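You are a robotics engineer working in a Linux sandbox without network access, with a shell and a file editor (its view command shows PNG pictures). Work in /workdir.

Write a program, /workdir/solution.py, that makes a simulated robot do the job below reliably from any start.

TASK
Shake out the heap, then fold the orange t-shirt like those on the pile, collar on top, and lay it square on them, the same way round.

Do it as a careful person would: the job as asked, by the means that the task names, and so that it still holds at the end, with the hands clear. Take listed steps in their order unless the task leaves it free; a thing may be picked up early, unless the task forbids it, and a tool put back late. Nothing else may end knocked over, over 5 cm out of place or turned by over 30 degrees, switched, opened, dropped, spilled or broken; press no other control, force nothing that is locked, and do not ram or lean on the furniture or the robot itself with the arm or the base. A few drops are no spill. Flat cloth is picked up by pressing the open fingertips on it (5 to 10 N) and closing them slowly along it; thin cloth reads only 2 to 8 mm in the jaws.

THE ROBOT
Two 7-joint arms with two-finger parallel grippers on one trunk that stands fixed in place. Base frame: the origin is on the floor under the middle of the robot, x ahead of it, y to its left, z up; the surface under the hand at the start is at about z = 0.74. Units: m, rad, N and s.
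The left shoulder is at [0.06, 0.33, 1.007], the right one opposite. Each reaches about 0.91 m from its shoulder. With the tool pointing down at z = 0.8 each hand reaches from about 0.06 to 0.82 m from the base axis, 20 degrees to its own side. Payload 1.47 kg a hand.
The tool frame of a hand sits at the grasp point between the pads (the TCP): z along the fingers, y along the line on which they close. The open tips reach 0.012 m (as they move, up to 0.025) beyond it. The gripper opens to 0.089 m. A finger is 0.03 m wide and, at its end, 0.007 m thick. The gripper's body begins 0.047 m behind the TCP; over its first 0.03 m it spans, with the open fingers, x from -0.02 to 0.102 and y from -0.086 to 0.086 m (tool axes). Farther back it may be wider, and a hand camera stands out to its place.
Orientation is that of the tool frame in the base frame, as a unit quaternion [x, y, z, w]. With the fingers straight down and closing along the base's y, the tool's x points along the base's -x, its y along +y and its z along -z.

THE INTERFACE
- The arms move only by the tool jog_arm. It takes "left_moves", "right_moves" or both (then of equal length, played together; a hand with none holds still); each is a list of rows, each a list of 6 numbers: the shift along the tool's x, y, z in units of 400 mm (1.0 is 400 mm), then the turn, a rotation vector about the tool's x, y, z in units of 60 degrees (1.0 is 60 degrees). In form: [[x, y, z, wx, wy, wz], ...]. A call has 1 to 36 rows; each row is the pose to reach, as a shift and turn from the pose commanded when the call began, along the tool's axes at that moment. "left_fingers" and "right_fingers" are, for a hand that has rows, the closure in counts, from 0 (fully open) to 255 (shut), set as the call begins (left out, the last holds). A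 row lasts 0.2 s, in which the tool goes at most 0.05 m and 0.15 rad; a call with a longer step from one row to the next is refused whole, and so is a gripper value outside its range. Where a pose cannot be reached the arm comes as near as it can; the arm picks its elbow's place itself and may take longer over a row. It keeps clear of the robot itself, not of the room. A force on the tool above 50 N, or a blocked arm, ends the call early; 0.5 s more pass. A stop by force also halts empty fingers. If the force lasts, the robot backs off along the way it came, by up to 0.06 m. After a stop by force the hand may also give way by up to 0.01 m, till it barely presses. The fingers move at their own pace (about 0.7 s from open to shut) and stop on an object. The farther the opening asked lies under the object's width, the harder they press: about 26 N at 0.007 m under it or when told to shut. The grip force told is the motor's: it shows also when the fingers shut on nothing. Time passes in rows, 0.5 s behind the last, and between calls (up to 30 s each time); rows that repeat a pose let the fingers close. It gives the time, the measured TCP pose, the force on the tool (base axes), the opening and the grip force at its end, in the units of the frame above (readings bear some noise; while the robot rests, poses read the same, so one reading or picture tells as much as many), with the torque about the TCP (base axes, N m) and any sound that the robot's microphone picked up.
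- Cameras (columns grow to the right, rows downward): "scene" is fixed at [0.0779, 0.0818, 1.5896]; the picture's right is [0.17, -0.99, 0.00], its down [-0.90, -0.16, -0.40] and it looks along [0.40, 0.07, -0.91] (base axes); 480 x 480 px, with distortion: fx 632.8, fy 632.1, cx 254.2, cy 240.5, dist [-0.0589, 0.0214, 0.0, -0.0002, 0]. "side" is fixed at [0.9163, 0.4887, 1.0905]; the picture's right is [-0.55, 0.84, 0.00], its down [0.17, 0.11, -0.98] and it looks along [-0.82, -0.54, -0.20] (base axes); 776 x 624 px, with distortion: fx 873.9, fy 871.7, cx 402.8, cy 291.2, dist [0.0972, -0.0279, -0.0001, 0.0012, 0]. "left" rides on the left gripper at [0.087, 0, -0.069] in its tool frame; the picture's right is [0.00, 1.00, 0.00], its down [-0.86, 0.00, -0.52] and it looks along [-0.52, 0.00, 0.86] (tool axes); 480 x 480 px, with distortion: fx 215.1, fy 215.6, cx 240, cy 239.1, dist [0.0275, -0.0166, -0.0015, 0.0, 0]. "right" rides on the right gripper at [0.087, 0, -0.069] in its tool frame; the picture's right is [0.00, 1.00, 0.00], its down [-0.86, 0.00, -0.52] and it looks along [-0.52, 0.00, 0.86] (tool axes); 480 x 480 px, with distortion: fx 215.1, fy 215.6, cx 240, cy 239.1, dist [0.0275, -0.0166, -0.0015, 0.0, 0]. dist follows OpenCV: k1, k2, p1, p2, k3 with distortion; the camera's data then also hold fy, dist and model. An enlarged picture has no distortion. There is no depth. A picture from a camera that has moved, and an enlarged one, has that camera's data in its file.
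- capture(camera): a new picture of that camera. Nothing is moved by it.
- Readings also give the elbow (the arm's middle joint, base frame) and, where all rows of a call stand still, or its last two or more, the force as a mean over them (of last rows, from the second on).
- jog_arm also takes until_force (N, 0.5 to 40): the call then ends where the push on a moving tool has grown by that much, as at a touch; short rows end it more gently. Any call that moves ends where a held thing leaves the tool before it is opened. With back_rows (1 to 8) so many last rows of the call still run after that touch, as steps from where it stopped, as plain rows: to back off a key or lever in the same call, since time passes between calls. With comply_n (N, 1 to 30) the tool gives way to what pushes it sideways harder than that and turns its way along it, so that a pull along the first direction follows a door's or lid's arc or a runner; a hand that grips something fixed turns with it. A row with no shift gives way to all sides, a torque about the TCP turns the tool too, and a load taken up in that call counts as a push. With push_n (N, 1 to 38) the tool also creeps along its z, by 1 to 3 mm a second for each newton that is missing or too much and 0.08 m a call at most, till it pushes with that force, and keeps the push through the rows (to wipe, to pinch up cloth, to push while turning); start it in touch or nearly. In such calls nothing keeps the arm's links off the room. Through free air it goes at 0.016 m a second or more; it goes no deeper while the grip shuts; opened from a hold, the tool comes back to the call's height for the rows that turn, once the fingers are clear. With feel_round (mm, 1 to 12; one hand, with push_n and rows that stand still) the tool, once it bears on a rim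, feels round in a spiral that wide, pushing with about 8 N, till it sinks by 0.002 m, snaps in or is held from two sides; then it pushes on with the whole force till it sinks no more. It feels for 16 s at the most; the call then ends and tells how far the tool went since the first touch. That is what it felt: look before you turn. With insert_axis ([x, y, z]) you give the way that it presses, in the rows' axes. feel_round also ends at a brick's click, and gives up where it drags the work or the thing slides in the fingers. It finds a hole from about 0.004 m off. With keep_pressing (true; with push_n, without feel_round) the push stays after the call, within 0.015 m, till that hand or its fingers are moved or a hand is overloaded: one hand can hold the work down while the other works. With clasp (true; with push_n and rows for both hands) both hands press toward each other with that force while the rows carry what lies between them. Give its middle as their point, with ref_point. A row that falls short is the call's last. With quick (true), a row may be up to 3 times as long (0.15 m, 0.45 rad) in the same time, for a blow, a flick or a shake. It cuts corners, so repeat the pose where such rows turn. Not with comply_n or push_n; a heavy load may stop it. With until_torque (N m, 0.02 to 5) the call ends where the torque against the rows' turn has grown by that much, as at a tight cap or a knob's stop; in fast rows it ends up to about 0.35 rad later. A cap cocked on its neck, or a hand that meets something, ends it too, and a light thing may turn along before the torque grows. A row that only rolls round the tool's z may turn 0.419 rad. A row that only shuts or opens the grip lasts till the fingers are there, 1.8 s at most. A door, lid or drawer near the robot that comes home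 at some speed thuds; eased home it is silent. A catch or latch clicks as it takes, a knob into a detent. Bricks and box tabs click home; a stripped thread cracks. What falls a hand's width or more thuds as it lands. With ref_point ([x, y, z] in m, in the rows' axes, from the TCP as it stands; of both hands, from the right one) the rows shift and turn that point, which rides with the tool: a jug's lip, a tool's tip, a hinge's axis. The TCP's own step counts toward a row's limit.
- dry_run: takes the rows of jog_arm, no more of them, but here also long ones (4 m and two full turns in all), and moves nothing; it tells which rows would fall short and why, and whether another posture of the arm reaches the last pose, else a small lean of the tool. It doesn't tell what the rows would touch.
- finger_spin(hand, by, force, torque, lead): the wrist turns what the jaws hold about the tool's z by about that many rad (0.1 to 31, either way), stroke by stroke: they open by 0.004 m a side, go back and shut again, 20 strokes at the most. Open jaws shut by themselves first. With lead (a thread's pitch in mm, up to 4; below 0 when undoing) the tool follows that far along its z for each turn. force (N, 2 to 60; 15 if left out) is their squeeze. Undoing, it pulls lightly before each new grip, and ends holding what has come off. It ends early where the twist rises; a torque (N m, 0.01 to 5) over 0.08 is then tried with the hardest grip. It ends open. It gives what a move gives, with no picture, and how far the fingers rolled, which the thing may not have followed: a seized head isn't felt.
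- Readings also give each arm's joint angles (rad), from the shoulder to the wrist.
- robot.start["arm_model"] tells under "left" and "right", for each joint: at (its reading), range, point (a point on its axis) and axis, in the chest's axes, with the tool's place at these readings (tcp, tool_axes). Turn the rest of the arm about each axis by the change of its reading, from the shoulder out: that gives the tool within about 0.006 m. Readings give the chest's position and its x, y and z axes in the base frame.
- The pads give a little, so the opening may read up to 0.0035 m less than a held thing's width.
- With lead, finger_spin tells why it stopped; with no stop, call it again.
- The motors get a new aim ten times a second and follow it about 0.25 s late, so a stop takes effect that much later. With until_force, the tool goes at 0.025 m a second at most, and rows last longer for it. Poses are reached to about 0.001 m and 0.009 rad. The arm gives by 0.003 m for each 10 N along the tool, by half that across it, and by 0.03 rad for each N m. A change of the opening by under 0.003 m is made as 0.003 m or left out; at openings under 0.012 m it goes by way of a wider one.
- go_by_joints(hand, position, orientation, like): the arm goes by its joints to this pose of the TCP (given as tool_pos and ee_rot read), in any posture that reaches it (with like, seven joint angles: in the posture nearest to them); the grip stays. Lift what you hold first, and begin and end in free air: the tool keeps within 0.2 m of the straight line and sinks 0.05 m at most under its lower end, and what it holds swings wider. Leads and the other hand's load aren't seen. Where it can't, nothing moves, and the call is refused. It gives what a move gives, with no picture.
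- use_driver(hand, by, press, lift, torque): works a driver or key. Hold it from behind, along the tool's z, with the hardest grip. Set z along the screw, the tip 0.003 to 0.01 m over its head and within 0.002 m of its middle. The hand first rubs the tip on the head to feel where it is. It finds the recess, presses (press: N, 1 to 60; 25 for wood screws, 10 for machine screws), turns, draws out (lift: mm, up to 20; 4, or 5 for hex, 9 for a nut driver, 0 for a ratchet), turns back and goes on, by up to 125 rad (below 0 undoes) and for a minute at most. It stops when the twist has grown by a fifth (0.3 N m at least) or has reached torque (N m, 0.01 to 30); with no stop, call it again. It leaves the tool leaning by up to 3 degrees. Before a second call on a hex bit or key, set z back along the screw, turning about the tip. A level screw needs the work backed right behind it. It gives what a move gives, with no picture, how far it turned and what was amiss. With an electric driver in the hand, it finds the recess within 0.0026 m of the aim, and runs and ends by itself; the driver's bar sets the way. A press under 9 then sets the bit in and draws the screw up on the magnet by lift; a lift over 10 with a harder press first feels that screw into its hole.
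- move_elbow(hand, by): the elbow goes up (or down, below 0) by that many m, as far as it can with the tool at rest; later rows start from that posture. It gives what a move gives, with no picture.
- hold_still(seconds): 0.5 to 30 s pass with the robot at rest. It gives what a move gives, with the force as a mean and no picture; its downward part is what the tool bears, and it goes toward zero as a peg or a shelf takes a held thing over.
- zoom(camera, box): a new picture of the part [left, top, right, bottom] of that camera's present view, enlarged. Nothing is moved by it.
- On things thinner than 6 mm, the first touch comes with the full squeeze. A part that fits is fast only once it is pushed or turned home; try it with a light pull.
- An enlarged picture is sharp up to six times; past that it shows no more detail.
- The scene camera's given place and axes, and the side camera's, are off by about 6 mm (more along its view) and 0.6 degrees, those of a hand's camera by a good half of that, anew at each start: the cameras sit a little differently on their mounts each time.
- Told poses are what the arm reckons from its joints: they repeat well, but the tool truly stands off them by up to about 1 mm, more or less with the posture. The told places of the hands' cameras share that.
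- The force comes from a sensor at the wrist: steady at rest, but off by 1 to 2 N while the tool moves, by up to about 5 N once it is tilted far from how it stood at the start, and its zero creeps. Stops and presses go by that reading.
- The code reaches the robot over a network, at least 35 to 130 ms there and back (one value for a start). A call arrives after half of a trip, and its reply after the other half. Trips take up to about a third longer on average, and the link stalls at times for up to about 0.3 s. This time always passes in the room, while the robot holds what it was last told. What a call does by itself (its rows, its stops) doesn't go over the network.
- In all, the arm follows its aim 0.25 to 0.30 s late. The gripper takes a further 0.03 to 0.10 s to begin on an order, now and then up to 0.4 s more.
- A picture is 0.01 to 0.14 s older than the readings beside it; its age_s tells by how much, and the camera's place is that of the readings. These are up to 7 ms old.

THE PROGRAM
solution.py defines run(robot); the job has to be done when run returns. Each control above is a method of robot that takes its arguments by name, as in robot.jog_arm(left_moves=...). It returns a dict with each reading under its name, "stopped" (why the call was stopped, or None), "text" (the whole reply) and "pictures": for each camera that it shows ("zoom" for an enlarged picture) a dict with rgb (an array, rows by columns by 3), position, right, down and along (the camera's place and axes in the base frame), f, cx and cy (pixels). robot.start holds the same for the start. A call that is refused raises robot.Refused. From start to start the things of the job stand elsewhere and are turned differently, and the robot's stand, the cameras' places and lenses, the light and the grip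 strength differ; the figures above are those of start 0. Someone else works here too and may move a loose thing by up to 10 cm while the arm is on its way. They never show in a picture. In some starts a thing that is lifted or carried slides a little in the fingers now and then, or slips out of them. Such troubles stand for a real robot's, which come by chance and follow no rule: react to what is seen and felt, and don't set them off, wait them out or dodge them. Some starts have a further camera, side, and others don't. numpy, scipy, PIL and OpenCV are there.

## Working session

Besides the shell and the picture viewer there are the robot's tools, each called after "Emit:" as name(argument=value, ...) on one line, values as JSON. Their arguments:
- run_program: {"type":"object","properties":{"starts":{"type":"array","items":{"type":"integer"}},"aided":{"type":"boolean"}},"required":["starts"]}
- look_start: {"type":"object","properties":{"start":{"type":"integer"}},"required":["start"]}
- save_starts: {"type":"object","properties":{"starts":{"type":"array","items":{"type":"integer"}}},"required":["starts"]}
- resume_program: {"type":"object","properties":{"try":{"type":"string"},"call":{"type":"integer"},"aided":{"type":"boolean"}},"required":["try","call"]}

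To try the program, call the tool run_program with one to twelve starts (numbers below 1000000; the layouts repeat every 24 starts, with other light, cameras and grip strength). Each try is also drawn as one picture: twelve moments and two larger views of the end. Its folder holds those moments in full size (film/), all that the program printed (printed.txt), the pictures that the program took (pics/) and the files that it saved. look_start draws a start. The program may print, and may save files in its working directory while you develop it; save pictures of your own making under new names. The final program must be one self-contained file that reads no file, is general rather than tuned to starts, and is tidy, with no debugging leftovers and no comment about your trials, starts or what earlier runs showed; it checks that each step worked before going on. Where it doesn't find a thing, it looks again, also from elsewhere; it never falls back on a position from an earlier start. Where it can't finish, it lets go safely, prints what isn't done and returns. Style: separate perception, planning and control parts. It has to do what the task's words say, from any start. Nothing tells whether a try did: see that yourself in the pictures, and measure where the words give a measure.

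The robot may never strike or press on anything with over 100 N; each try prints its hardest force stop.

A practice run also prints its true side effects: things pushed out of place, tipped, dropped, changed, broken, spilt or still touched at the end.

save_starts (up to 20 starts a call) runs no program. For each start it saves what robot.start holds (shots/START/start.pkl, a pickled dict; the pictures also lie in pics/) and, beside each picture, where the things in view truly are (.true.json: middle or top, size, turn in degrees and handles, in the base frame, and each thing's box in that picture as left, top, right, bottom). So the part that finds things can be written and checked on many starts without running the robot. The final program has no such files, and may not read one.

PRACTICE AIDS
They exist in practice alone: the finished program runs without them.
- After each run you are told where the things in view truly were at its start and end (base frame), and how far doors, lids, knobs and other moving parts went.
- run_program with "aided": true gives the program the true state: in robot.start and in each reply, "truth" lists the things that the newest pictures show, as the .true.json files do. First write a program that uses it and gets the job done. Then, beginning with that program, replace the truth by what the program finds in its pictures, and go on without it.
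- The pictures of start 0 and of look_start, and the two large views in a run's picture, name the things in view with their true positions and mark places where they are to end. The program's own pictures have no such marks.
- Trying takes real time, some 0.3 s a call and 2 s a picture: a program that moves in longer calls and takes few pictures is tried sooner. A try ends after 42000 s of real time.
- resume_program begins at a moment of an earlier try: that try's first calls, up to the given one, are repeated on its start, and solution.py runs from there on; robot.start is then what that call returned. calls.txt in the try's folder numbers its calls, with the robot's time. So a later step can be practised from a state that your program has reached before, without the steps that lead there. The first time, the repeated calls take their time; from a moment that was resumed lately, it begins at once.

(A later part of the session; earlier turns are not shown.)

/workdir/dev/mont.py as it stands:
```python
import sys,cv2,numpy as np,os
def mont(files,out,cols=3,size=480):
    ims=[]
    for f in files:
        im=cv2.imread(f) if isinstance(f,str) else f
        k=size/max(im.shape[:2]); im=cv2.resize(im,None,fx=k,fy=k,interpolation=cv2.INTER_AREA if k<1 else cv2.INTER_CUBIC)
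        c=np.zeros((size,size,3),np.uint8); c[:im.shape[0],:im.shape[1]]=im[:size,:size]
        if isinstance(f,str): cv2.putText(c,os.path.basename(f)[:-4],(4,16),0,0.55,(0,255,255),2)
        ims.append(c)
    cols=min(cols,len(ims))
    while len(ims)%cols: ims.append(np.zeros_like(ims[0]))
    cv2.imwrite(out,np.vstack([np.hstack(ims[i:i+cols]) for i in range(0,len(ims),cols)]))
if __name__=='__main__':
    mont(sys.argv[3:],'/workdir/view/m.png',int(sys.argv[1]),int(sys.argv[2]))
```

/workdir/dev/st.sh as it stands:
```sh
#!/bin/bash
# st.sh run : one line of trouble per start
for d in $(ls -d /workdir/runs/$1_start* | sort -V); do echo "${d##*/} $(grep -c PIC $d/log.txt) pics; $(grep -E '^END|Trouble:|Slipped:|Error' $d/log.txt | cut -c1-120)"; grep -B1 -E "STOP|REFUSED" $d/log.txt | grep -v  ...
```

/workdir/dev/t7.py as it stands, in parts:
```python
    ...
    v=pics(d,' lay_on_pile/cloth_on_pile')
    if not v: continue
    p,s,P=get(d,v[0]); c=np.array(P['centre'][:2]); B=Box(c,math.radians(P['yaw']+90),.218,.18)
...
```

```bash
cd /workdir; dev/st.sh 022; for d in $(ls -d runs/022_start* | sort -V); do echo "$d $(head -1 $d/log.txt | cut -c1-80) $(grep -E 'PRINT|UNDONE' $d/log.txt| tr '\n' ' ') repinch $(grep -cE 'take/grasp  ' $d/log.txt)"; grep LAY $d/log.txt | sed 's/corners.*//'; done; sed -i "s/if not v: continue/if not v: continue\n    print(re.sub(r\"'|HALF_|SWINGS.*\",'',open(d+'\/log.txt').readline().strip()))/" dev/t7.py; python3 dev/t7.py $(ls -d runs/022_start* | sort -V)
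```

```text
022_start49 24 pics; END ok
184 t281 put_pile_back/slide_pile/move   stopped in row 3 (right hand): the held thing left the tool; the commanded pose is now the measured one | right joints allow a turn about the tool's z of: [5.236, -1.92] stopped in row 3 (right hand): the held thing lef
022_start50 18 pics; END ok
022_start53 22 pics; END ok
022_start54 18 pics; END ok
022_start57 20 pics; END ok
022_start59 18 pics; END ok
022_start60 18 pics; END ok
022_start63 18 pics; END ok
022_start64 20 pics; END ok
022_start68 18 pics; END ok
022_start70 18 pics; END ok
022_start163 22 pics; END ok
runs/022_start49 layout 1 {'HALF_SPAN': 0.025, 'HALF_TILT': 0.4, 'NARROWER': 0.005, 'SWINGS': [0. PRINT A step did not work: a hand has no cloth in it PRINT A step did not work: the shirt and the pile are not both to be seen UNDONE ['the pile is not back in its place']  repinch 0
LAY swing 0.24 far 0.855 flat [0.491, -0.111] neck [0.388, -0.023] open 0.89 top 0.771 
LAY swing 0.15 far 0.855 flat [0.491, -0.111] neck [0.39, -0.021] open 0.85 top 0.78 
LAY swing 0.33 far 0.855 flat [0.491, -0.111] neck [0.391, -0.019] open 0.85 top 0.775 
LAY swing 0.24 far 0.855 flat [0.491, -0.111] neck [0.393, -0.021] open 0.86 top 0.772 
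runs/022_start50 layout 2 {'HALF_SPAN': 0.021, 'HALF_TILT': 0.43, 'NARROWER': 0.005, 'SWINGS': [0 UNDONE []  repinch 0
LAY swing 0.3 far 0.849 flat [0.389, -0.066] neck [0.383, -0.014] open 0.85 top 0.775 
LAY swing 0.15 far 0.849 flat [0.389, -0.066] neck [0.385, -0.008] open 0.86 top 0.774 
LAY swing 0.24 far 0.849 flat [0.389, -0.066] neck [0.385, -0.007] open 0.86 top 0.765 
runs/022_start53 layout 5 {'HALF_SPAN': 0.025, 'HALF_TILT': 0.4, 'NARROWER': 0.005, 'SWINGS': [0. UNDONE []  repinch 1
LAY swing 0.33 far 0.888 flat [0.431, 0.0] neck [0.382, -0.007] open 0.87 top 0.775 
LAY swing 0.24 far 0.888 flat [0.431, 0.0] neck [0.385, -0.003] open 0.86 top 0.774 
LAY swing 0.15 far 0.888 flat [0.431, 0.0] neck [0.385, -0.003] open 0.86 top 0.77 
LAY swing 0.15 far 0.888 flat [0.431, 0.0] neck [0.356, -0.009] open 0.82 top 0.768 
LAY swing 0.15 far 0.888 flat [0.431, 0.0] neck [0.36, -0.01] open 0.81 top 0.773 
runs/022_start54 layout 6 {'HALF_SPAN': 0.021, 'HALF_TILT': 0.43, 'NARROWER': 0.005, 'SWINGS': [0 UNDONE []  repinch 1
LAY swing 0.15 far 0.87 flat [0.434, -0.069] neck [0.383, -0.01] open 0.85 top 0.767 
LAY swing 0.33 far 0.87 flat [0.434, -0.069] neck [0.388, -0.009] open 0.84 top 0.768 
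LAY swing 0.24 far 0.87 flat [0.434, -0.069] neck [0.388, -0.009] open 0.84 top 0.769 
runs/022_start57 layout 9 {'HALF_SPAN': 0.025, 'HALF_TILT': 0.4, 'NARROWER': 0.005, 'SWINGS': [0. UNDONE []  repinch 0
LAY swing 0.15 far 0.76 flat [0.3, -0.015] neck [0.38, -0.01] open 0.86 top 0.776 
LAY swing 0.3 far 0.76 flat [0.3, -0.015] neck [0.383, -0.007] open 0.86 top 0.767 
LAY swing 0.24 far 0.76 flat [0.3, -0.015] neck [0.384, -0.004] open 0.86 top 0.765 
LAY swing 0.24 far 0.76 flat [0.3, -0.015] neck [0.372, -0.005] open 0.83 top 0.771 
runs/022_start59 layout 11 {'HALF_SPAN': 0.025, 'HALF_TILT': 0.4, 'NARROWER': 0.01, 'SWINGS': [0. UNDONE []  repinch 1
LAY swing 0.24 far 0.872 flat [0.443, -0.06] neck [0.381, -0.016] open 0.86 top 0.766 
LAY swing 0.33 far 0.872 flat [0.443, -0.06] neck [0.383, -0.013] open 0.86 top 0.769 
LAY swing 0.15 far 0.872 flat [0.443, -0.06] neck [0.383, -0.013] open 0.84 top 0.768 
runs/022_start60 layout 12 {'HALF_SPAN': 0.021, 'HALF_TILT': 0.43, 'NARROWER': 0.005, 'SWINGS': [ UNDONE []  repinch 0
LAY swing 0.15 far 0.795 flat [0.335, -0.123] neck [0.384, -0.01] open 0.84 top 0.773 
LAY swing 0.24 far 0.795 flat [0.335, -0.123] neck [0.385, -0.008] open 0.85 top 0.772 
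LAY swing 0.3 far 0.795 flat [0.335, -0.123] neck [0.387, -0.007] open 0.85 top 0.771 
runs/022_start63 layout 15 {'HALF_SPAN': 0.021, 'HALF_TILT': 0.43, 'NARROWER': 0.005, 'SWINGS': [ UNDONE []  repinch 0
LAY swing 0.15 far 0.888 flat [0.434, 0.0] neck [0.395, -0.017] open 0.88 top 0.764 
LAY swing 0.24 far 0.888 flat [0.434, 0.0] neck [0.395, -0.02] open 0.88 top 0.765 
LAY swing 0.33 far 0.888 flat [0.434, 0.0] neck [0.396, -0.02] open 0.87 top 0.771 
runs/022_start64 layout 16 {'HALF_SPAN': 0.025, 'HALF_TILT': 0.4, 'NARROWER': 0.005, 'SWINGS': [0 UNDONE []  repinch 0
LAY swing 0.24 far 0.76 flat [0.3, -0.021] neck [0.393, 0.005] open 0.88 top 0.775 
LAY swing 0.15 far 0.76 flat [0.3, -0.021] neck [0.392, 0.002] open 0.86 top 0.773 
LAY swing 0.3 far 0.76 flat [0.3, -0.021] neck [0.395, 0.004] open 0.86 top 0.769 
LAY swing 0.3 far 0.76 flat [0.3, -0.021] neck [0.386, 0.005] open 0.85 top 0.774 
runs/022_start68 layout 20 {'HALF_SPAN': 0.025, 'HALF_TILT': 0.4, 'NARROWER': 0.01, 'SWINGS': [0. UNDONE []  repinch 0
LAY swing 0.24 far 0.76 flat [0.3, -0.117] neck [0.381, -0.003] open 0.84 top 0.776 
LAY swing 0.3 far 0.76 flat [0.3, -0.117] neck [0.383, -0.002] open 0.85 top 0.769 
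LAY swing 0.15 far 0.76 flat [0.3, -0.117] neck [0.381, -0.003] open 0.85 top 0.765 
runs/022_start70 layout 22 {'HALF_SPAN': 0.025, 'HALF_TILT': 0.4, 'NARROWER': 0.005, 'SWINGS': [0 UNDONE []  repinch 0
LAY swing 0.33 far 0.85 flat [0.434, -0.123] neck [0.387, -0.007] open 0.87 top 0.771 
LAY swing 0.15 far 0.85 flat [0.434, -0.123] neck [0.388, -0.007] open 0.87 top 0.768 
LAY swing 0.24 far 0.85 flat [0.434, -0.123] neck [0.388, -0.007] open 0.86 top 0.77 
runs/022_start163 layout 19 {'HALF_SPAN': 0.025, 'HALF_TILT': 0.4, 'NARROWER': 0.01, 'SWINGS': [0. UNDONE []  repinch 0
LAY swing 0.24 far 0.882 flat [0.437, 0.027] neck [0.383, -0.03] open 0.87 top 0.769 
layout 1 {SPAN: 0.025, TILT: 0.4, NARROWER: 0.005, 
49 True L [83, 85, 91, 95] R [-84, -91, -102, -99] len [-108, 117] collar [116, -1] neck [106, -1] seenpile [3, 1] 0.013 ptp [226, 200]
     corners [[97, -87], [105, 86], [-96, 82], [-104, -80]] hem [[104, 62], [92, -45], [57, 0], [33, -34]] 41
layout 2 {SPAN: 0.021, TILT: 0.43, NARROWER: 0.005, 
50 True L [90, 91, 97, 95] R [-76, -81, -89, -88] len [-117, 113] collar [111, -4] neck [97, -13] seenpile [-1, 2] 0.016 ptp [231, 189]
     corners [[99, 72], [-103, 81], [-112, -85], [89, -92]] hem [[93, 41], [68, -29], [17, 21], [18, -44]] 41
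layout 5 {SPAN: 0.025, TILT: 0.4, NARROWER: 0.005, 
53 True L [84, 92, 94, 91] R [-76, -85, -98, -97] len [-121, 107] collar [106, -1] neck [101, -5] seenpile [0, 0] 0.013 ptp [228, 195]
     corners [[83, -93], [90, 79], [-111, 81], [-108, -82]] hem [[82, 42], [87, -52], [47, 19], [12, -18]] 46
layout 6 {SPAN: 0.021, TILT: 0.43, NARROWER: 0.005, 
54 True L [86, 89, 94, 91] R [-86, -86, -94, -85] len [-127, 102] collar [102, 5] neck [85, -20] seenpile [-2, 1] 0.015 ptp [231, 190]
     corners [[84, 77], [-100, 76], [-129, -79], [61, -102]] hem [[54, 15], [42, -28], [29, 15], [33, -11]] 50
layout 9 {SPAN: 0.025, TILT: 0.4, NARROWER: 0.005, 
57 True L [87, 91, 93, 93] R [-72, -80, -88, -90] len [-109, 116] collar [114, -9] neck [99, -12] seenpile [1, 1] 0.016 ptp [225, 186]
     corners [[103, 76], [-100, 82], [-108, -76], [89, -94]] hem [[86, 34], [94, -30], [16, 0], [28, -2]] 48
layout 11 {SPAN: 0.025, TILT: 0.4, NARROWER: 0.01, 
59 True L [75, 81, 91, 92] R [-86, -87, -91, -91] len [-109, 121] collar [116, 6] neck [105, 8] seenpile [-1, -1] 0.025 ptp [229, 185]
     corners [[101, -75], [96, 96], [-107, 75], [-100, -79]] hem [[97, 50], [96, -50], [45, 45], [30, -3]] 37
layout 12 {SPAN: 0.021, TILT: 0.43, NARROWER: 0.005, 
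60 True L [77, 80, 84, 85] R [-82, -91, -99, -97] len [-113, 118] collar [117, -11] neck [102, -6] seenpile [-3, 1] 0.012 ptp [231, 187]
     corners [[101, 81], [-102, 79], [-109, -78], [93, -78]] hem [[98, 43], [62, -43], [47, 28], [31, -45]] 41
layout 15 {SPAN: 0.021, TILT: 0.43, NARROWER: 0.005, 
63 True L [86, 92, 99, 99] R [-81, -85, -91, -95] len [-119, 107] collar [107, -4] neck [100, -8] seenpile [-2, 2] 0.004 ptp [226, 196]
     corners [[92, -84], [90, 90], [-106, 77], [-105, -82]] hem [[84, 55], [70, -53], [51, 24], [43, 1]] 40
layout 16 {SPAN: 0.025, TILT: 0.4, NARROWER: 0.005, 
64 True L [87, 92, 100, 99] R [-76, -80, -86, -87] len [-119, 115] collar [115, 12] neck [104, 9] seenpile [-4, 2] 0.024 ptp [235, 189]
     corners [[102, -85], [95, 91], [-101, 81], [-106, -78]] hem [[89, 52], [71, -56], [41, 38], [11, -38]] 37
layout 20 {SPAN: 0.025, TILT: 0.4, NARROWER: 0.01, 
68 True L [80, 85, 92, 93] R [-79, -84, -90, -89] len [-123, 111] collar [109, 13] neck [104, 9] seenpile [-3, -1] 0.027 ptp [233, 187]
     corners [[80, -93], [95, 85], [-111, 74], [-112, -78]] hem [[87, 43], [78, -60], [16, 40], [26, -48]] 36
layout 22 {SPAN: 0.025, TILT: 0.4, NARROWER: 0.005, 
70 True L [85, 86, 96, 98] R [-81, -85, -93, -95] len [-117, 113] collar [110, -3] neck [103, -3] seenpile [-1, 1] -0.004 ptp [230, 197]
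     corners [[90, -90], [86, 102], [-98, 84], [-104, -81]] hem [[89, 60], [84, -49], [36, 13], [23, -49]] 39
layout 19 {SPAN: 0.025, TILT: 0.4, NARROWER: 0.01, 
63 True L [78, 82, 84, 84] R [-87, -95, -98, -102] len [-114, 116] collar [114, 2] neck [100, 6] seenpile [7, -5] 0.002 ptp [231, 187]
     corners [[94, -95], [98, 78], [-107, 72], [-106, -84]] hem [[106, 50], [100, -59], [26, 35], [34, -24]] 44
```

```bash
cd /workdir && python3 dev/ov.py 6 320 0.16 $(for d in $(ls -d runs/022_start* | sort -V); do v=$(grep -m1 -o "PIC v[0-9]* lay_on_pile/cloth_on_pile" $d/log.txt | cut -d' ' -f2); echo $d/$v.pkl; done); cp view/m.png view/a.png; python3 dev/ov.py 6 320 0.26 $(for d in $(ls -d runs/022_start* | sort -V); do v=$(grep -B8 -m1 "PIC v[0-9]* fold_left" $d/log.txt | grep -o "PIC v[0-9]* see_shirt" | tail -1| cut -d' ' -f2); echo $d/$v.pkl; done); python3 -c "
import cv2,numpy as np
cv2.imwrite('view/m.png',np.vstack([cv2.imread('view/m.png'),cv2.imread('view/a.png')]))"
```

```text
(no output)
```

View /workdir/view/m.png

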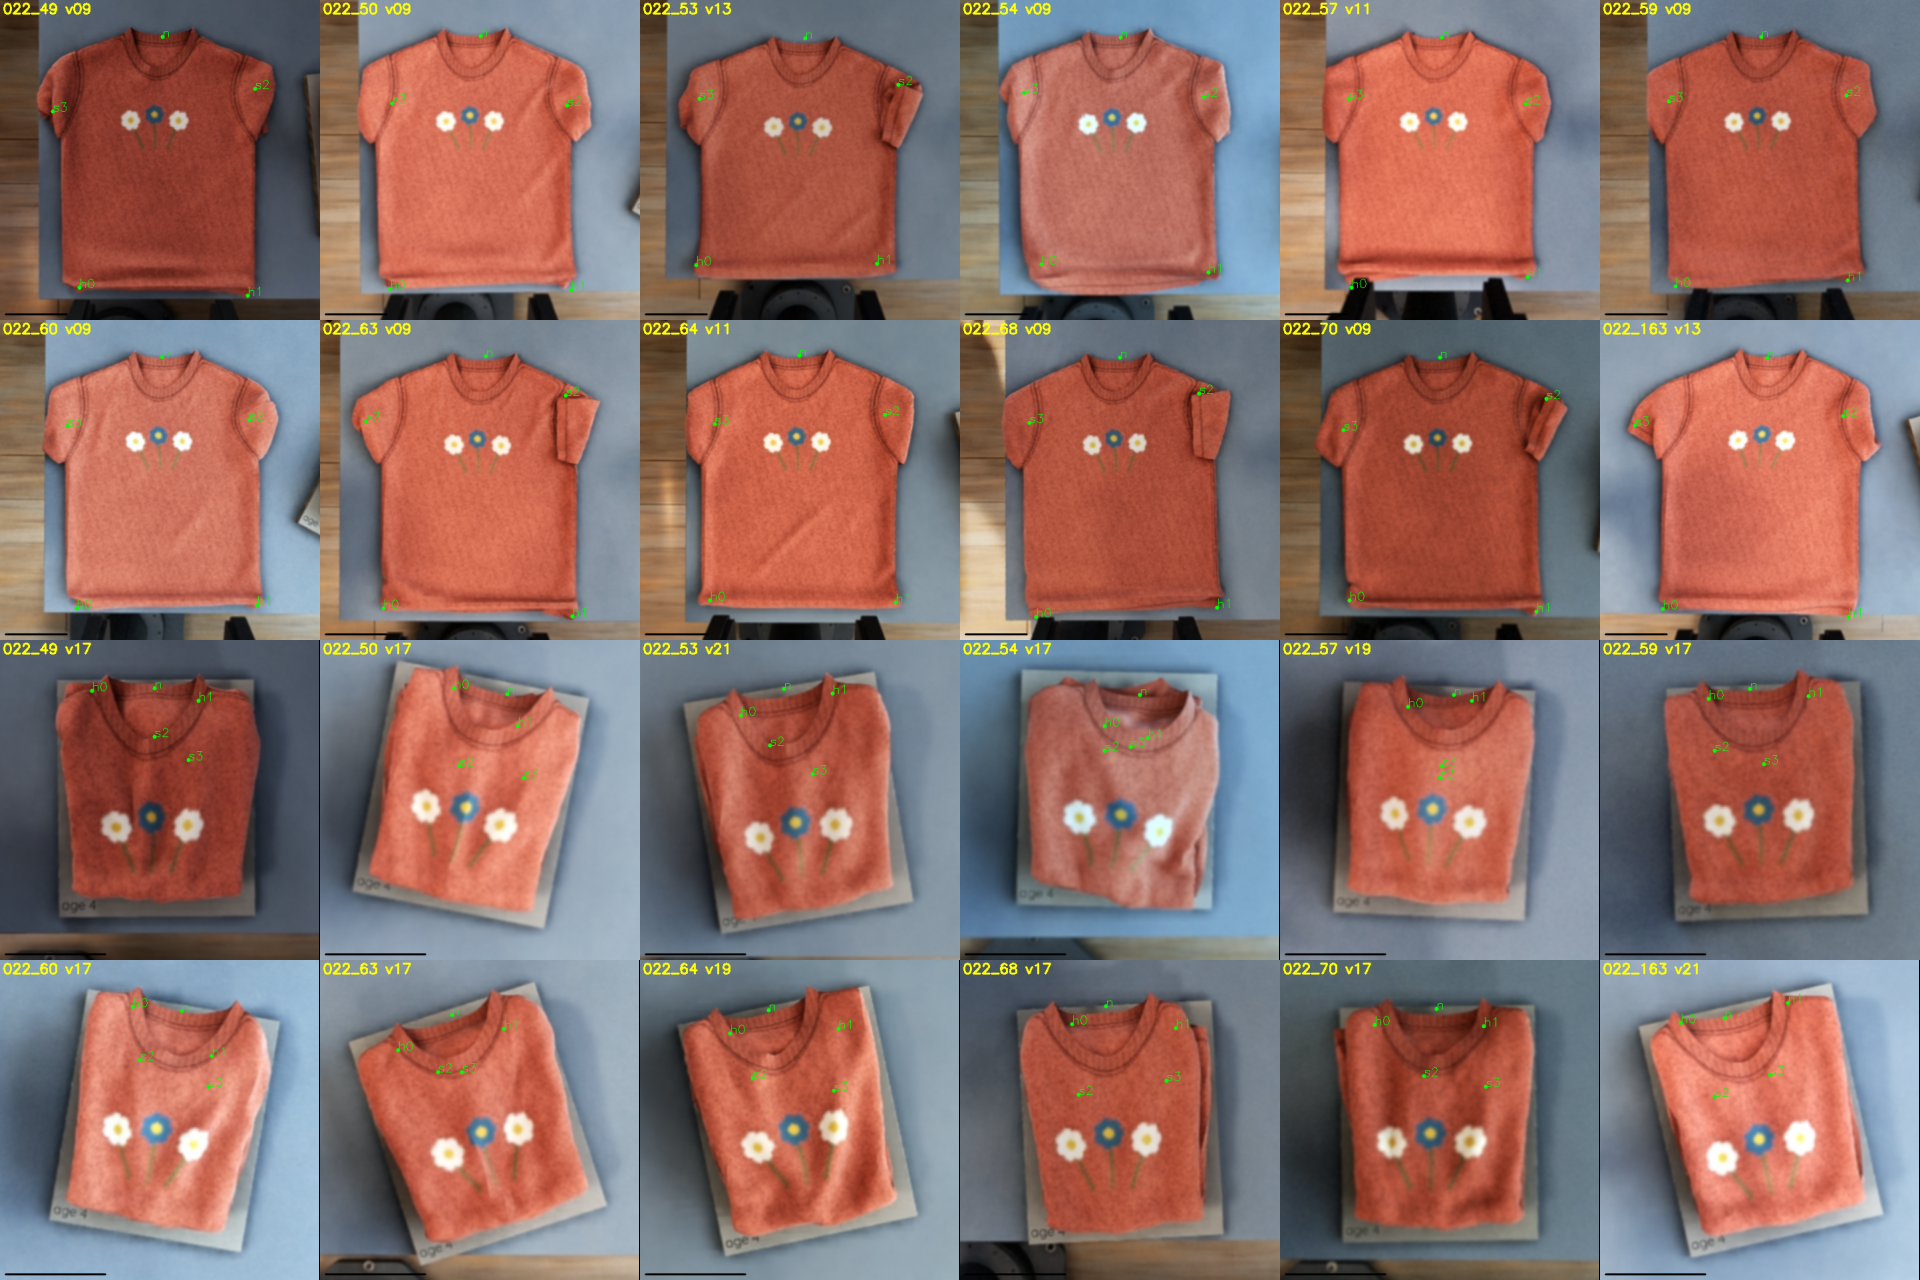

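```bash
cd /workdir && grep -E "= (folded_box|pile_stand)" runs/022_start49/log.txt | cut -c1-100; awk '/lies_neatly/{f=1} f' runs/022_start49/log.txt | cut -c1-250 | head -24; echo; for s in 54 59 53; do grep -B3 -A5 -E 'take/grasp  ' runs/022_start$s/log.txt | cut -c1-200; echo; done; grep "= folded_strip" runs/022_start*/log.txt | cut -c1-120
```

```text
  = folded_box ('box', [0.704, -0.485], [0.118, 0.22, 0.182]) []
  = pile_stand ('box', [0.602, -0.296], [0.122, 0.22, 0.182]) [('box', [0.705, -0.485], [0.122, 0.22
  = lies_neatly True [('box', [0.613, -0.286], [0.03, 0.22, 0.182])]
182 t276 put_pile_back/slide_pile/move  |R [0.562, -0.138, 0.758] F[-3.0, -2.0, 11.0] g89.3 q3 0.2 q7 -0.8
183 t279 put_pile_back/slide_pile/move  |R [0.641, -0.357, 0.757] F[-2.0, 5.0, 8.0] g90.0 q3 0.1 q7 -1.3
184 t281 put_pile_back/slide_pile/move  |R [0.637, -0.343, 0.838] F[-0.0, 0.0, 0.0] g88.6 q3 0.1 q7 -1.3
   STOP stopped in row 3 (right hand): the held thing left the tool; the commanded pose is now the measured one | right joints allow a turn about the tool's z of: [5.236, -1.92] stopped in row 3 (right hand): the held thing left the tool; the command
PRINT A step did not work: a hand has no cloth in it
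185 t282 back_out/move  |R [0.64, -0.358, 0.758] F[-1.0, 4.0, 7.0] g89.3 q3 0.1 q7 -1.3
186 t286 back_out/move  |R [0.56, -0.139, 0.758] F[-0.0, -4.0, 9.0] g89.3 q3 0.2 q7 -0.8
187 t290 back_out/move  |R [0.507, -0.286, 1.153] F[0.0, -0.0, 0.0] g88.6 q3 0.1 q7 0.1
188 t291 back_out/release  |L [0.461, 0.134, 1.064] F[0.0, -1.0, 0.0] g50.0 q3 0.4 q7 0.4 |R [0.507, -0.286, 1.153] F[-0.0, 0.0, -0.0] g49.7 q3 0.1 q7 0.1
189 t292 see_pile/cloth_on_pile/look/move  |L [0.461, 0.134, 1.064] F[0.0, -1.0, 0.0] g50.0 q3 0.4 q7 0.4 |R [0.507, -0.286, 1.153] F[-0.0, 0.0, 0.0] g49.7 q3 0.1 q7 0.1
190 PIC v18 see_pile/cloth_on_pile/look [('orange t-shirt', [0.683, -0.482, 0.808], '')]
191 t295 see_pile/cloth_on_pile/scan/move  |L [0.416, 0.25, 1.212] F[-0.0, -1.0, 1.0] g50.0 q3 0.2 q7 0.1 |R [0.415, -0.33, 1.212] F[-0.0, 1.0, 0.0] g49.7 q3 -0.0 q7 0.0
192 PIC v19 see_pile/cloth_on_pile/scan [('orange t-shirt', [0.683, -0.482, 0.808], '')]
193 PIC v20 see_pile/cloth_on_pile/scan [('orange t-shirt', [0.683, -0.482, 0.808], '')]
194 t298 see_pile/cloth_on_pile/scan/move  |L [0.545, 0.102, 1.214] F[0.0, -0.0, 0.0] g50.0 q3 0.5 q7 0.5 |R [0.545, -0.498, 1.215] F[0.0, 1.0, 0.0] g49.7 q3 -0.3 q7 -0.4
195 PIC v21 see_pile/cloth_on_pile/scan [('orange t-shirt', [0.683, -0.482, 0.808], '')]
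196 PIC v22 see_pile/cloth_on_pile/scan [('orange t-shirt', [0.683, -0.482, 0.808], '')]
197 t302 see_pile/cloth_on_pile/scan/move  |L [0.337, 0.45, 1.212] F[0.0, -0.0, 0.0] g50.0 q3 -0.2 q7 -0.3 |R [0.336, -0.101, 1.214] F[-0.0, 1.0, 0.0] g49.7 q3 0.4 q7 0.6
198 PIC v23 see_pile/cloth_on_pile/scan [('orange t-shirt', [0.683, -0.482, 0.808], '')]
199 PIC v24 see_pile/cloth_on_pile/scan [('orange t-shirt', [0.683, -0.482, 0.808], '')]
PRINT A step did not work: the shirt and the pile are not both to be seen
200 t304 back_out/release  |L [0.335, 0.45, 1.212] F[0.0, -1.0, 0.0] g50.0 q3 -0.2 q7 -0.3 |R [0.334, -0.1, 1.214] F[0.0, 1.0, -0.0] g49.7 q3 0.4 q7 0.6
UNDONE ['the pile is not back in its place']

159 t245 lay_on_pile/take/grasp/pinch/move  |L [0.61, 0.021, 0.771] F[-1.0, 0.0, 4.0] g52.4 q3 -0.1 q7 1.5 |R [0.612, -0.038, 0.772] F[-0.0, -0.0, 3.0] g52.1 q3 0.1 q7 1.5
160 t246 lay_on_pile/take/grasp/pinch/move  |R [0.612, -0.038, 0.772] F[-1.0, -0.0, 4.0] g52.1 q3 0.1 q7 1.4
161 t249 lay_on_pile/take/grasp/pinch  |L [0.61, 0.02, 0.773] F[-2.0, 0.0, 7.0] g6.8 q3 -0.1 q7 1.5 |R [0.614, -0.039, 0.772] F[2.0, 0.0, 3.0] g4.6 q3 0.1 q7 1.4
162 t251 lay_on_pile/take/grasp  |R [0.614, -0.039, 0.772] F[-2.0, 0.0, 2.0] g51.3 q3 0.1 q7 1.4
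165 t253 lay_on_pile/take/grasp/pinch/move  |R [0.613, -0.051, 0.839] F[-0.0, 0.0, 0.0] g51.7 q3 0.1 q7 1.5
166 t254 lay_on_pile/take/grasp/pinch/move  |R [0.614, -0.05, 0.772] F[-0.0, -0.0, 2.0] g51.7 q3 0.1 q7 1.4
167 t255 lay_on_pile/take/grasp/pinch/move  |R [0.613, -0.05, 0.77] F[-1.0, 0.0, 3.0] g51.7 q3 0.1 q7 1.4
168 t258 lay_on_pile/take/grasp/pinch  |R [0.614, -0.05, 0.771] F[-0.0, 0.0, 5.0] g4.6 q3 0.1 q7 1.4
169 t261 lay_on_pile/move  |L [0.674, -0.2, 1.063] F[-0.0, 0.0, -1.0] g6.1 q3 -0.3 q7 2.1 |R [0.671, -0.271, 1.063] F[-1.0, -1.0, 0.0] g4.6 q3 -0.1 q7 1.0

42 t75 shake_by_hem/take/grasp/pinch/move  |L [0.749, -0.05, 0.838] F[0.0, -0.0, -0.0] g31.5 q3 -0.3 q7 -0.1
43 t77 shake_by_hem/take/grasp/pinch/move  |L [0.75, -0.05, 0.771] F[0.0, -0.0, 3.0] g31.5 q3 -0.3 q7 -0.1
44 t78 shake_by_hem/take/grasp/pinch  |L [0.749, -0.051, 0.771] F[-0.0, -1.0, 4.0] g2.3 q3 -0.3 q7 -0.1
45 t79 shake_by_hem/take/grasp  |L [0.749, -0.05, 0.771] F[0.0, 0.0, 4.0] g31.5 q3 -0.3 q7 -0.1
48 t81 shake_by_hem/take/grasp/pinch/move  |L [0.761, -0.052, 0.837] F[0.0, -0.0, 0.0] g31.5 q3 -0.3 q7 -0.1
49 t82 shake_by_hem/take/grasp/pinch/move  |L [0.761, -0.052, 0.771] F[0.0, 0.0, 5.0] g31.5 q3 -0.3 q7 -0.1
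50 t84 shake_by_hem/take/grasp/pinch  |L [0.762, -0.052, 0.771] F[0.0, 0.0, 5.0] g2.7 q3 -0.3 q7 -0.1
51 t89 shake_by_hem/move  |L [0.621, 0.066, 1.24] F[0.0, -0.0, 0.0] g2.3 q3 -0.9 q7 1.4 |R [0.621, -0.188, 1.241] F[-0.0, 0.0, -1.0] g3.4 q3 0.6 q7 -1.2
54 t91 shake_by_hem/shake/move  |L [0.621, 0.084, 1.241] F[0.0, -2.0, 0.0] g2.3 q3 -0.9 q7 1.4 |R [0.621, -0.205, 1.242] F[-0.0, 1.0, -0.0] g3.4 q3 0.6 q7 -1.3

42 t81 shake_by_hem/take/grasp/pinch/move  |L [0.731, -0.032, 0.838] F[0.0, 0.0, -0.0] g31.9 q3 -0.4 q7 -0.2
43 t82 shake_by_hem/take/grasp/pinch/move  |L [0.731, -0.031, 0.772] F[1.0, -0.0, 3.0] g31.9 q3 -0.4 q7 -0.2
44 t84 shake_by_hem/take/grasp/pinch  |L [0.732, -0.032, 0.771] F[-0.0, -0.0, 4.0] g2.4 q3 -0.4 q7 -0.2
45 t87 shake_by_hem/take/grasp  |L [0.732, -0.033, 0.772] F[-0.0, 0.0, 3.0] g32.4 q3 -0.4 q7 -0.2
48 t88 shake_by_hem/take/grasp/pinch/move  |L [0.742, -0.032, 0.837] F[-0.0, -0.0, 0.0] g32.4 q3 -0.4 q7 -0.2
49 t90 shake_by_hem/take/grasp/pinch/move  |L [0.744, -0.032, 0.771] F[-1.0, 0.0, 5.0] g32.4 q3 -0.4 q7 -0.2
50 t92 shake_by_hem/take/grasp/pinch  |L [0.744, -0.034, 0.771] F[-1.0, -0.0, 5.0] g2.4 q3 -0.4 q7 -0.2
51 t97 shake_by_hem/move  |L [0.546, 0.125, 1.242] F[-0.0, -0.0, 0.0] g2.4 q3 -0.8 q7 1.7 |R [0.548, -0.125, 1.241] F[-0.0, -0.0, -0.0] g3.2 q3 1.2 q7 -1.4
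54 t100 shake_by_hem/shake/move  |L [0.547, 0.151, 1.241] F[-0.0, -1.0, -0.0] g2.4 q3 -0.8 q7 1.7 |R [0.548, -0.15, 1.241] F[-0.0, 1.0, -0.0] g3.2 q3 1.1 q7 -1.4

runs/022_start163/log.txt:  = folded_strip ('box', [0.619, 0.043], [-0.085, 0.454, 0.17]) []
runs/022_start49/log.txt:  = folded_strip ('box', [0.681, -0.04], [0.086, 0.443, 0.169]) []
runs/022_start50/log.txt:  = folded_strip ('box', [0.56, -0.02], [-0.002, 0.449, 0.167]) []
runs/022_start53/log.txt:  = folded_strip ('box', [0.586, 0.032], [-0.03, 0.43, 0.167]) []
runs/022_start54/log.txt:  = folded_strip ('box', [0.616, -0.009], [0.093, 0.441, 0.166]) []
runs/022_start57/log.txt:  = folded_strip ('box', [0.459, 0.029], [0.042, 0.445, 0.167]) []
runs/022_start59/log.txt:  = folded_strip ('box', [0.616, -0.01], [0.106, 0.441, 0.167]) []
runs/022_start60/log.txt:  = folded_strip ('box', [0.508, -0.07], [-0.04, 0.441, 0.163]) []
runs/022_start63/log.txt:  = folded_strip ('box', [0.614, 0.028], [-0.04, 0.442, 0.17]) []
runs/022_start64/log.txt:  = folded_strip ('box', [0.464, 0.027], [-0.001, 0.45, 0.167]) []
runs/022_start68/log.txt:  = folded_strip ('box', [0.465, -0.069], [-0.029, 0.446, 0.162]) []
runs/022_start70/log.txt:  = folded_strip ('box', [0.605, -0.07], [0.029, 0.445, 0.167]) []
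```

```bash
cd /workdir && python3 dev/ov.py 6 320 0.26 $(for d in $(ls -d runs/022_start* | sort -V); do v=$(grep -B8 -m1 "= folded_strip" $d/log.txt | grep -o "PIC v[0-9]* see_shirt" | tail -1| cut -d' ' -f2); echo $d/$v.pkl; done) runs/022_start49/v{17,18,19,20}.pkl runs/022_start54/v11.pkl
```

```text
(no output)
```

View /workdir/view/m.png

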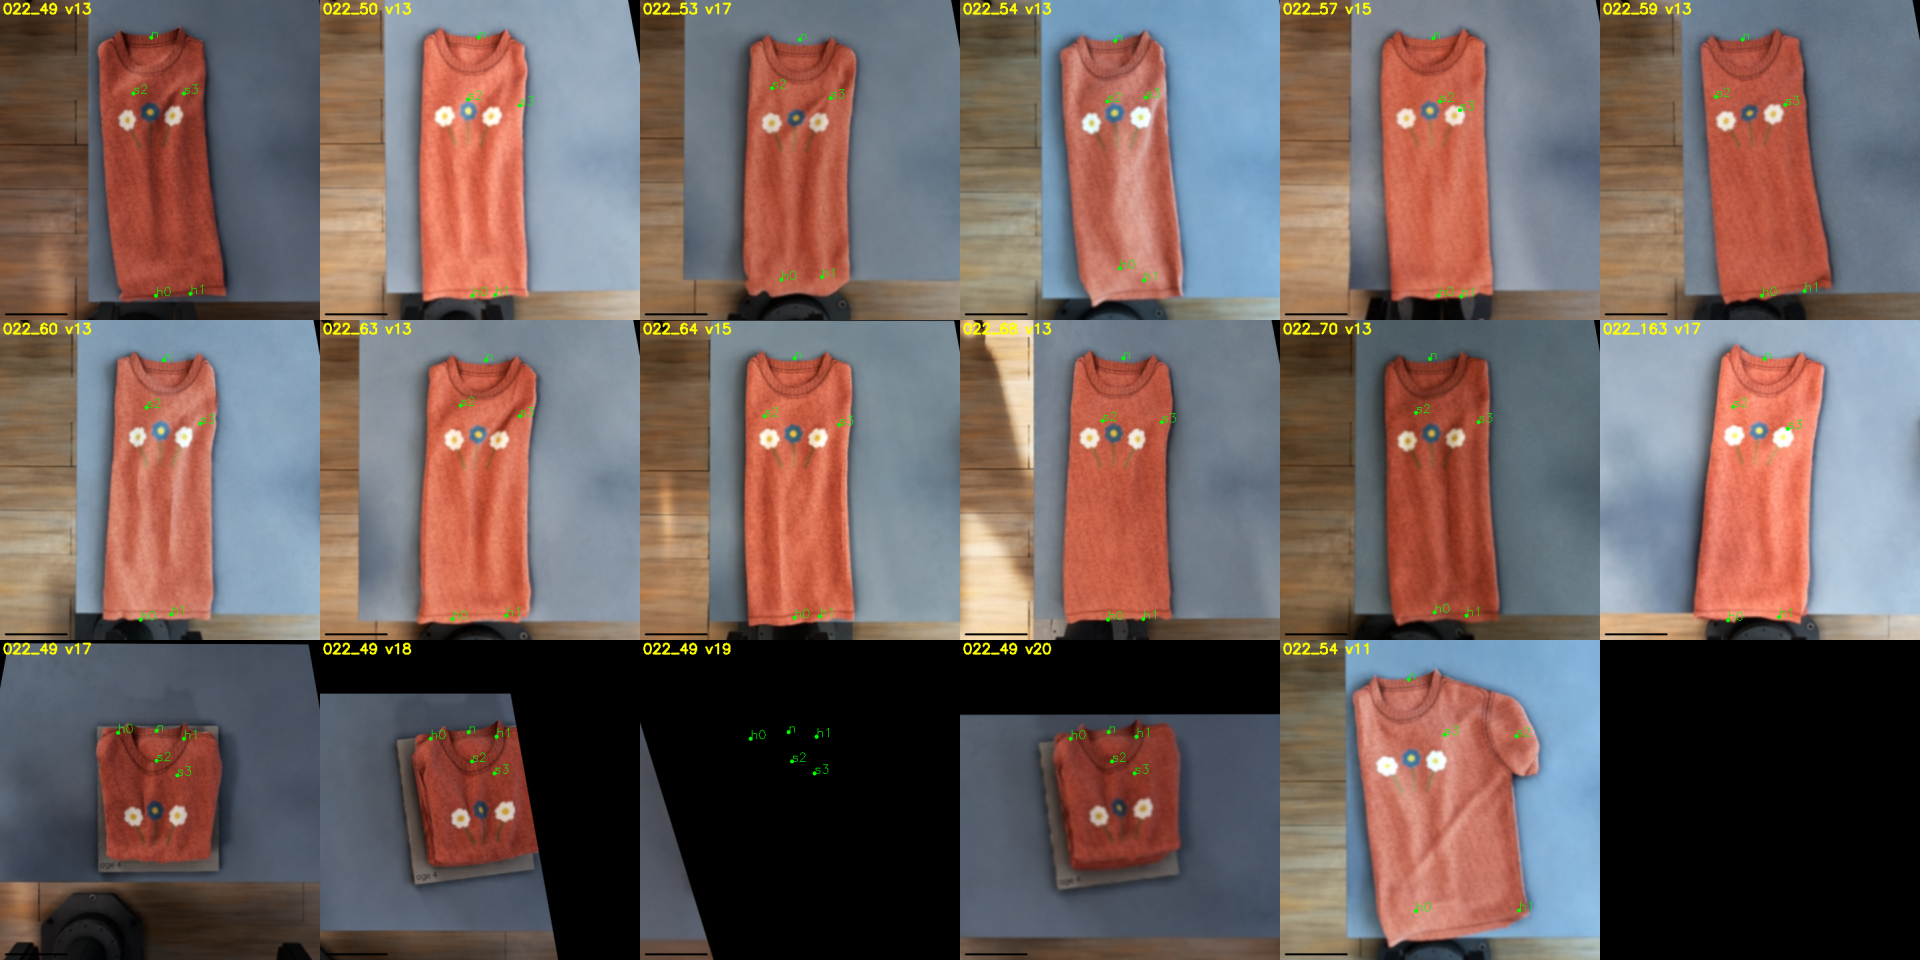

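```bash
cd /workdir && for d in $(ls -d runs/022_start* | sort -V); do echo -n "${d##*start}: "; grep -E "slide_pile/move " $d/log.txt | sed -E 's/^[0-9]+ t[0-9]+ ([a-z]+)[^|]*\|R \[[^,]*, [^,]*, ([0-9.]+)\] F(\[[^]]*\]) g([0-9.]+).*/\1 \2 \3 \4/; s/\.0([],])/\1/g' | awk '$2<0.8' | tr '\n' ';'; echo -n "  len "; grep "= flat_shirt" $d/log.txt | sed -E 's/.*\], \[[^,]*, ([0-9.]+), ([0-9.]+).*/\1x\2/' | tr '\n' ' '; echo; done; ls runs/022_start49/pics | head; cat runs/022_start49/pics/$(ls runs/022_start49/pics | grep json | grep zoom | grep -v true| head -1)
```

```text
49: lay 0.756 [0, 1, 3] 89.3;lay 0.756 [-0, 0, -0] 88.6;put 0.758 [-3, -2, 11] 89.3;put 0.757 [-2, 5, 8] 90.0;  len 0.427x0.297 
50: lay 0.758 [0, -0, 0] 88.8;lay 0.757 [-1, -1, 0] 88.8;put 0.756 [-0, -1, 4] 89.2;put 0.756 [-0, 2, 3] 89.2;  len 0.418x0.291 
53: lay 0.759 [-0, -0, 0] 88.8;lay 0.758 [-0, -1, 0] 88.8;put 0.756 [-0, -0, 2] 88.8;put 0.756 [-1, 2, 2] 88.8;  len 0.404x0.308 0.399x0.309 0.385x0.32 
54: lay 0.756 [-0, 0, 0] 88.9;lay 0.757 [-0, -0, 0] 88.9;put 0.757 [-0, 1, 0] 88.9;put 0.756 [0, 1, 2] 88.9;  len 0.404x0.299 
57: lay 0.757 [-0, 0, 0] 88.8;lay 0.756 [-0, -1, -0] 88.8;put 0.756 [0, -0, 3] 88.8;put 0.756 [-0, 3, 4] 88.8;  len 0.414x0.284 0.404x0.298 
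59: lay 0.755 [-0, 0, -0] 88.5;lay 0.754 [-1, 0, -0] 88.5;put 0.757 [-1, 1, 5] 89.3;put 0.756 [-2, 5, 7] 89.3;  len 0.4x0.31 
60: lay 0.756 [0, 0, -0] 88.8;lay 0.757 [0, -0, 0] 88.8;put 0.756 [0, -0, 2] 88.8;put 0.756 [1, 2, 3] 88.8;  len 0.412x0.3 
63: lay 0.758 [0, 1, 0] 88.8;lay 0.757 [1, -1, 0] 88.8;put 0.755 [1, 0, 2] 88.8;put 0.755 [-1, 1, 1] 88.8;  len 0.425x0.305 
64: lay 0.758 [-0, 0, -0] 88.8;lay 0.758 [1, -1, -0] 88.8;put 0.755 [-1, 1, -0] 88.8;put 0.755 [0, 4, 0] 88.8;  len 0.43x0.305 0.415x0.323 
68: lay 0.755 [-0, 0, 0] 88.8;lay 0.756 [1, -2, 0] 88.8;put 0.756 [0, -1, 3] 89.3;put 0.756 [-2, 6, 6] 89.3;  len 0.422x0.299 
70: lay 0.758 [0, -0, 0] 88.4;lay 0.756 [0, 0, 0] 88.4;put 0.756 [0, -0, 4] 88.9;put 0.756 [-0, 3, 5] 88.9;  len 0.418x0.296 
163: make 0.755 [-1, -0, 2] 88.8;make 0.756 [1, 3, 2] 89.2;lay 0.754 [0, 0, 0] 88.8;lay 0.755 [0, -1, -0] 88.8;put 0.754 [0, 0, -0] 88.8;put 0.756 [1, -2, 0] 88.8;  len 0.429x0.299 
000_left.json
000_left.png
000_right.json
000_right.png
000_scene.json
000_scene.png
000_side.json
000_side.png
004_zoom.json
004_zoom.png
{"position": [0.4789, 0.2503, 1.3029], "right": [0.004, -1.0, 0.0019], "down": [-0.9647, -0.0033, 0.2634], "along": [-0.2634, -0.0029, -0.9647], "f": 202.6, "cx": 239.9, "cy": 236.2, "age_s": 0.118}
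```

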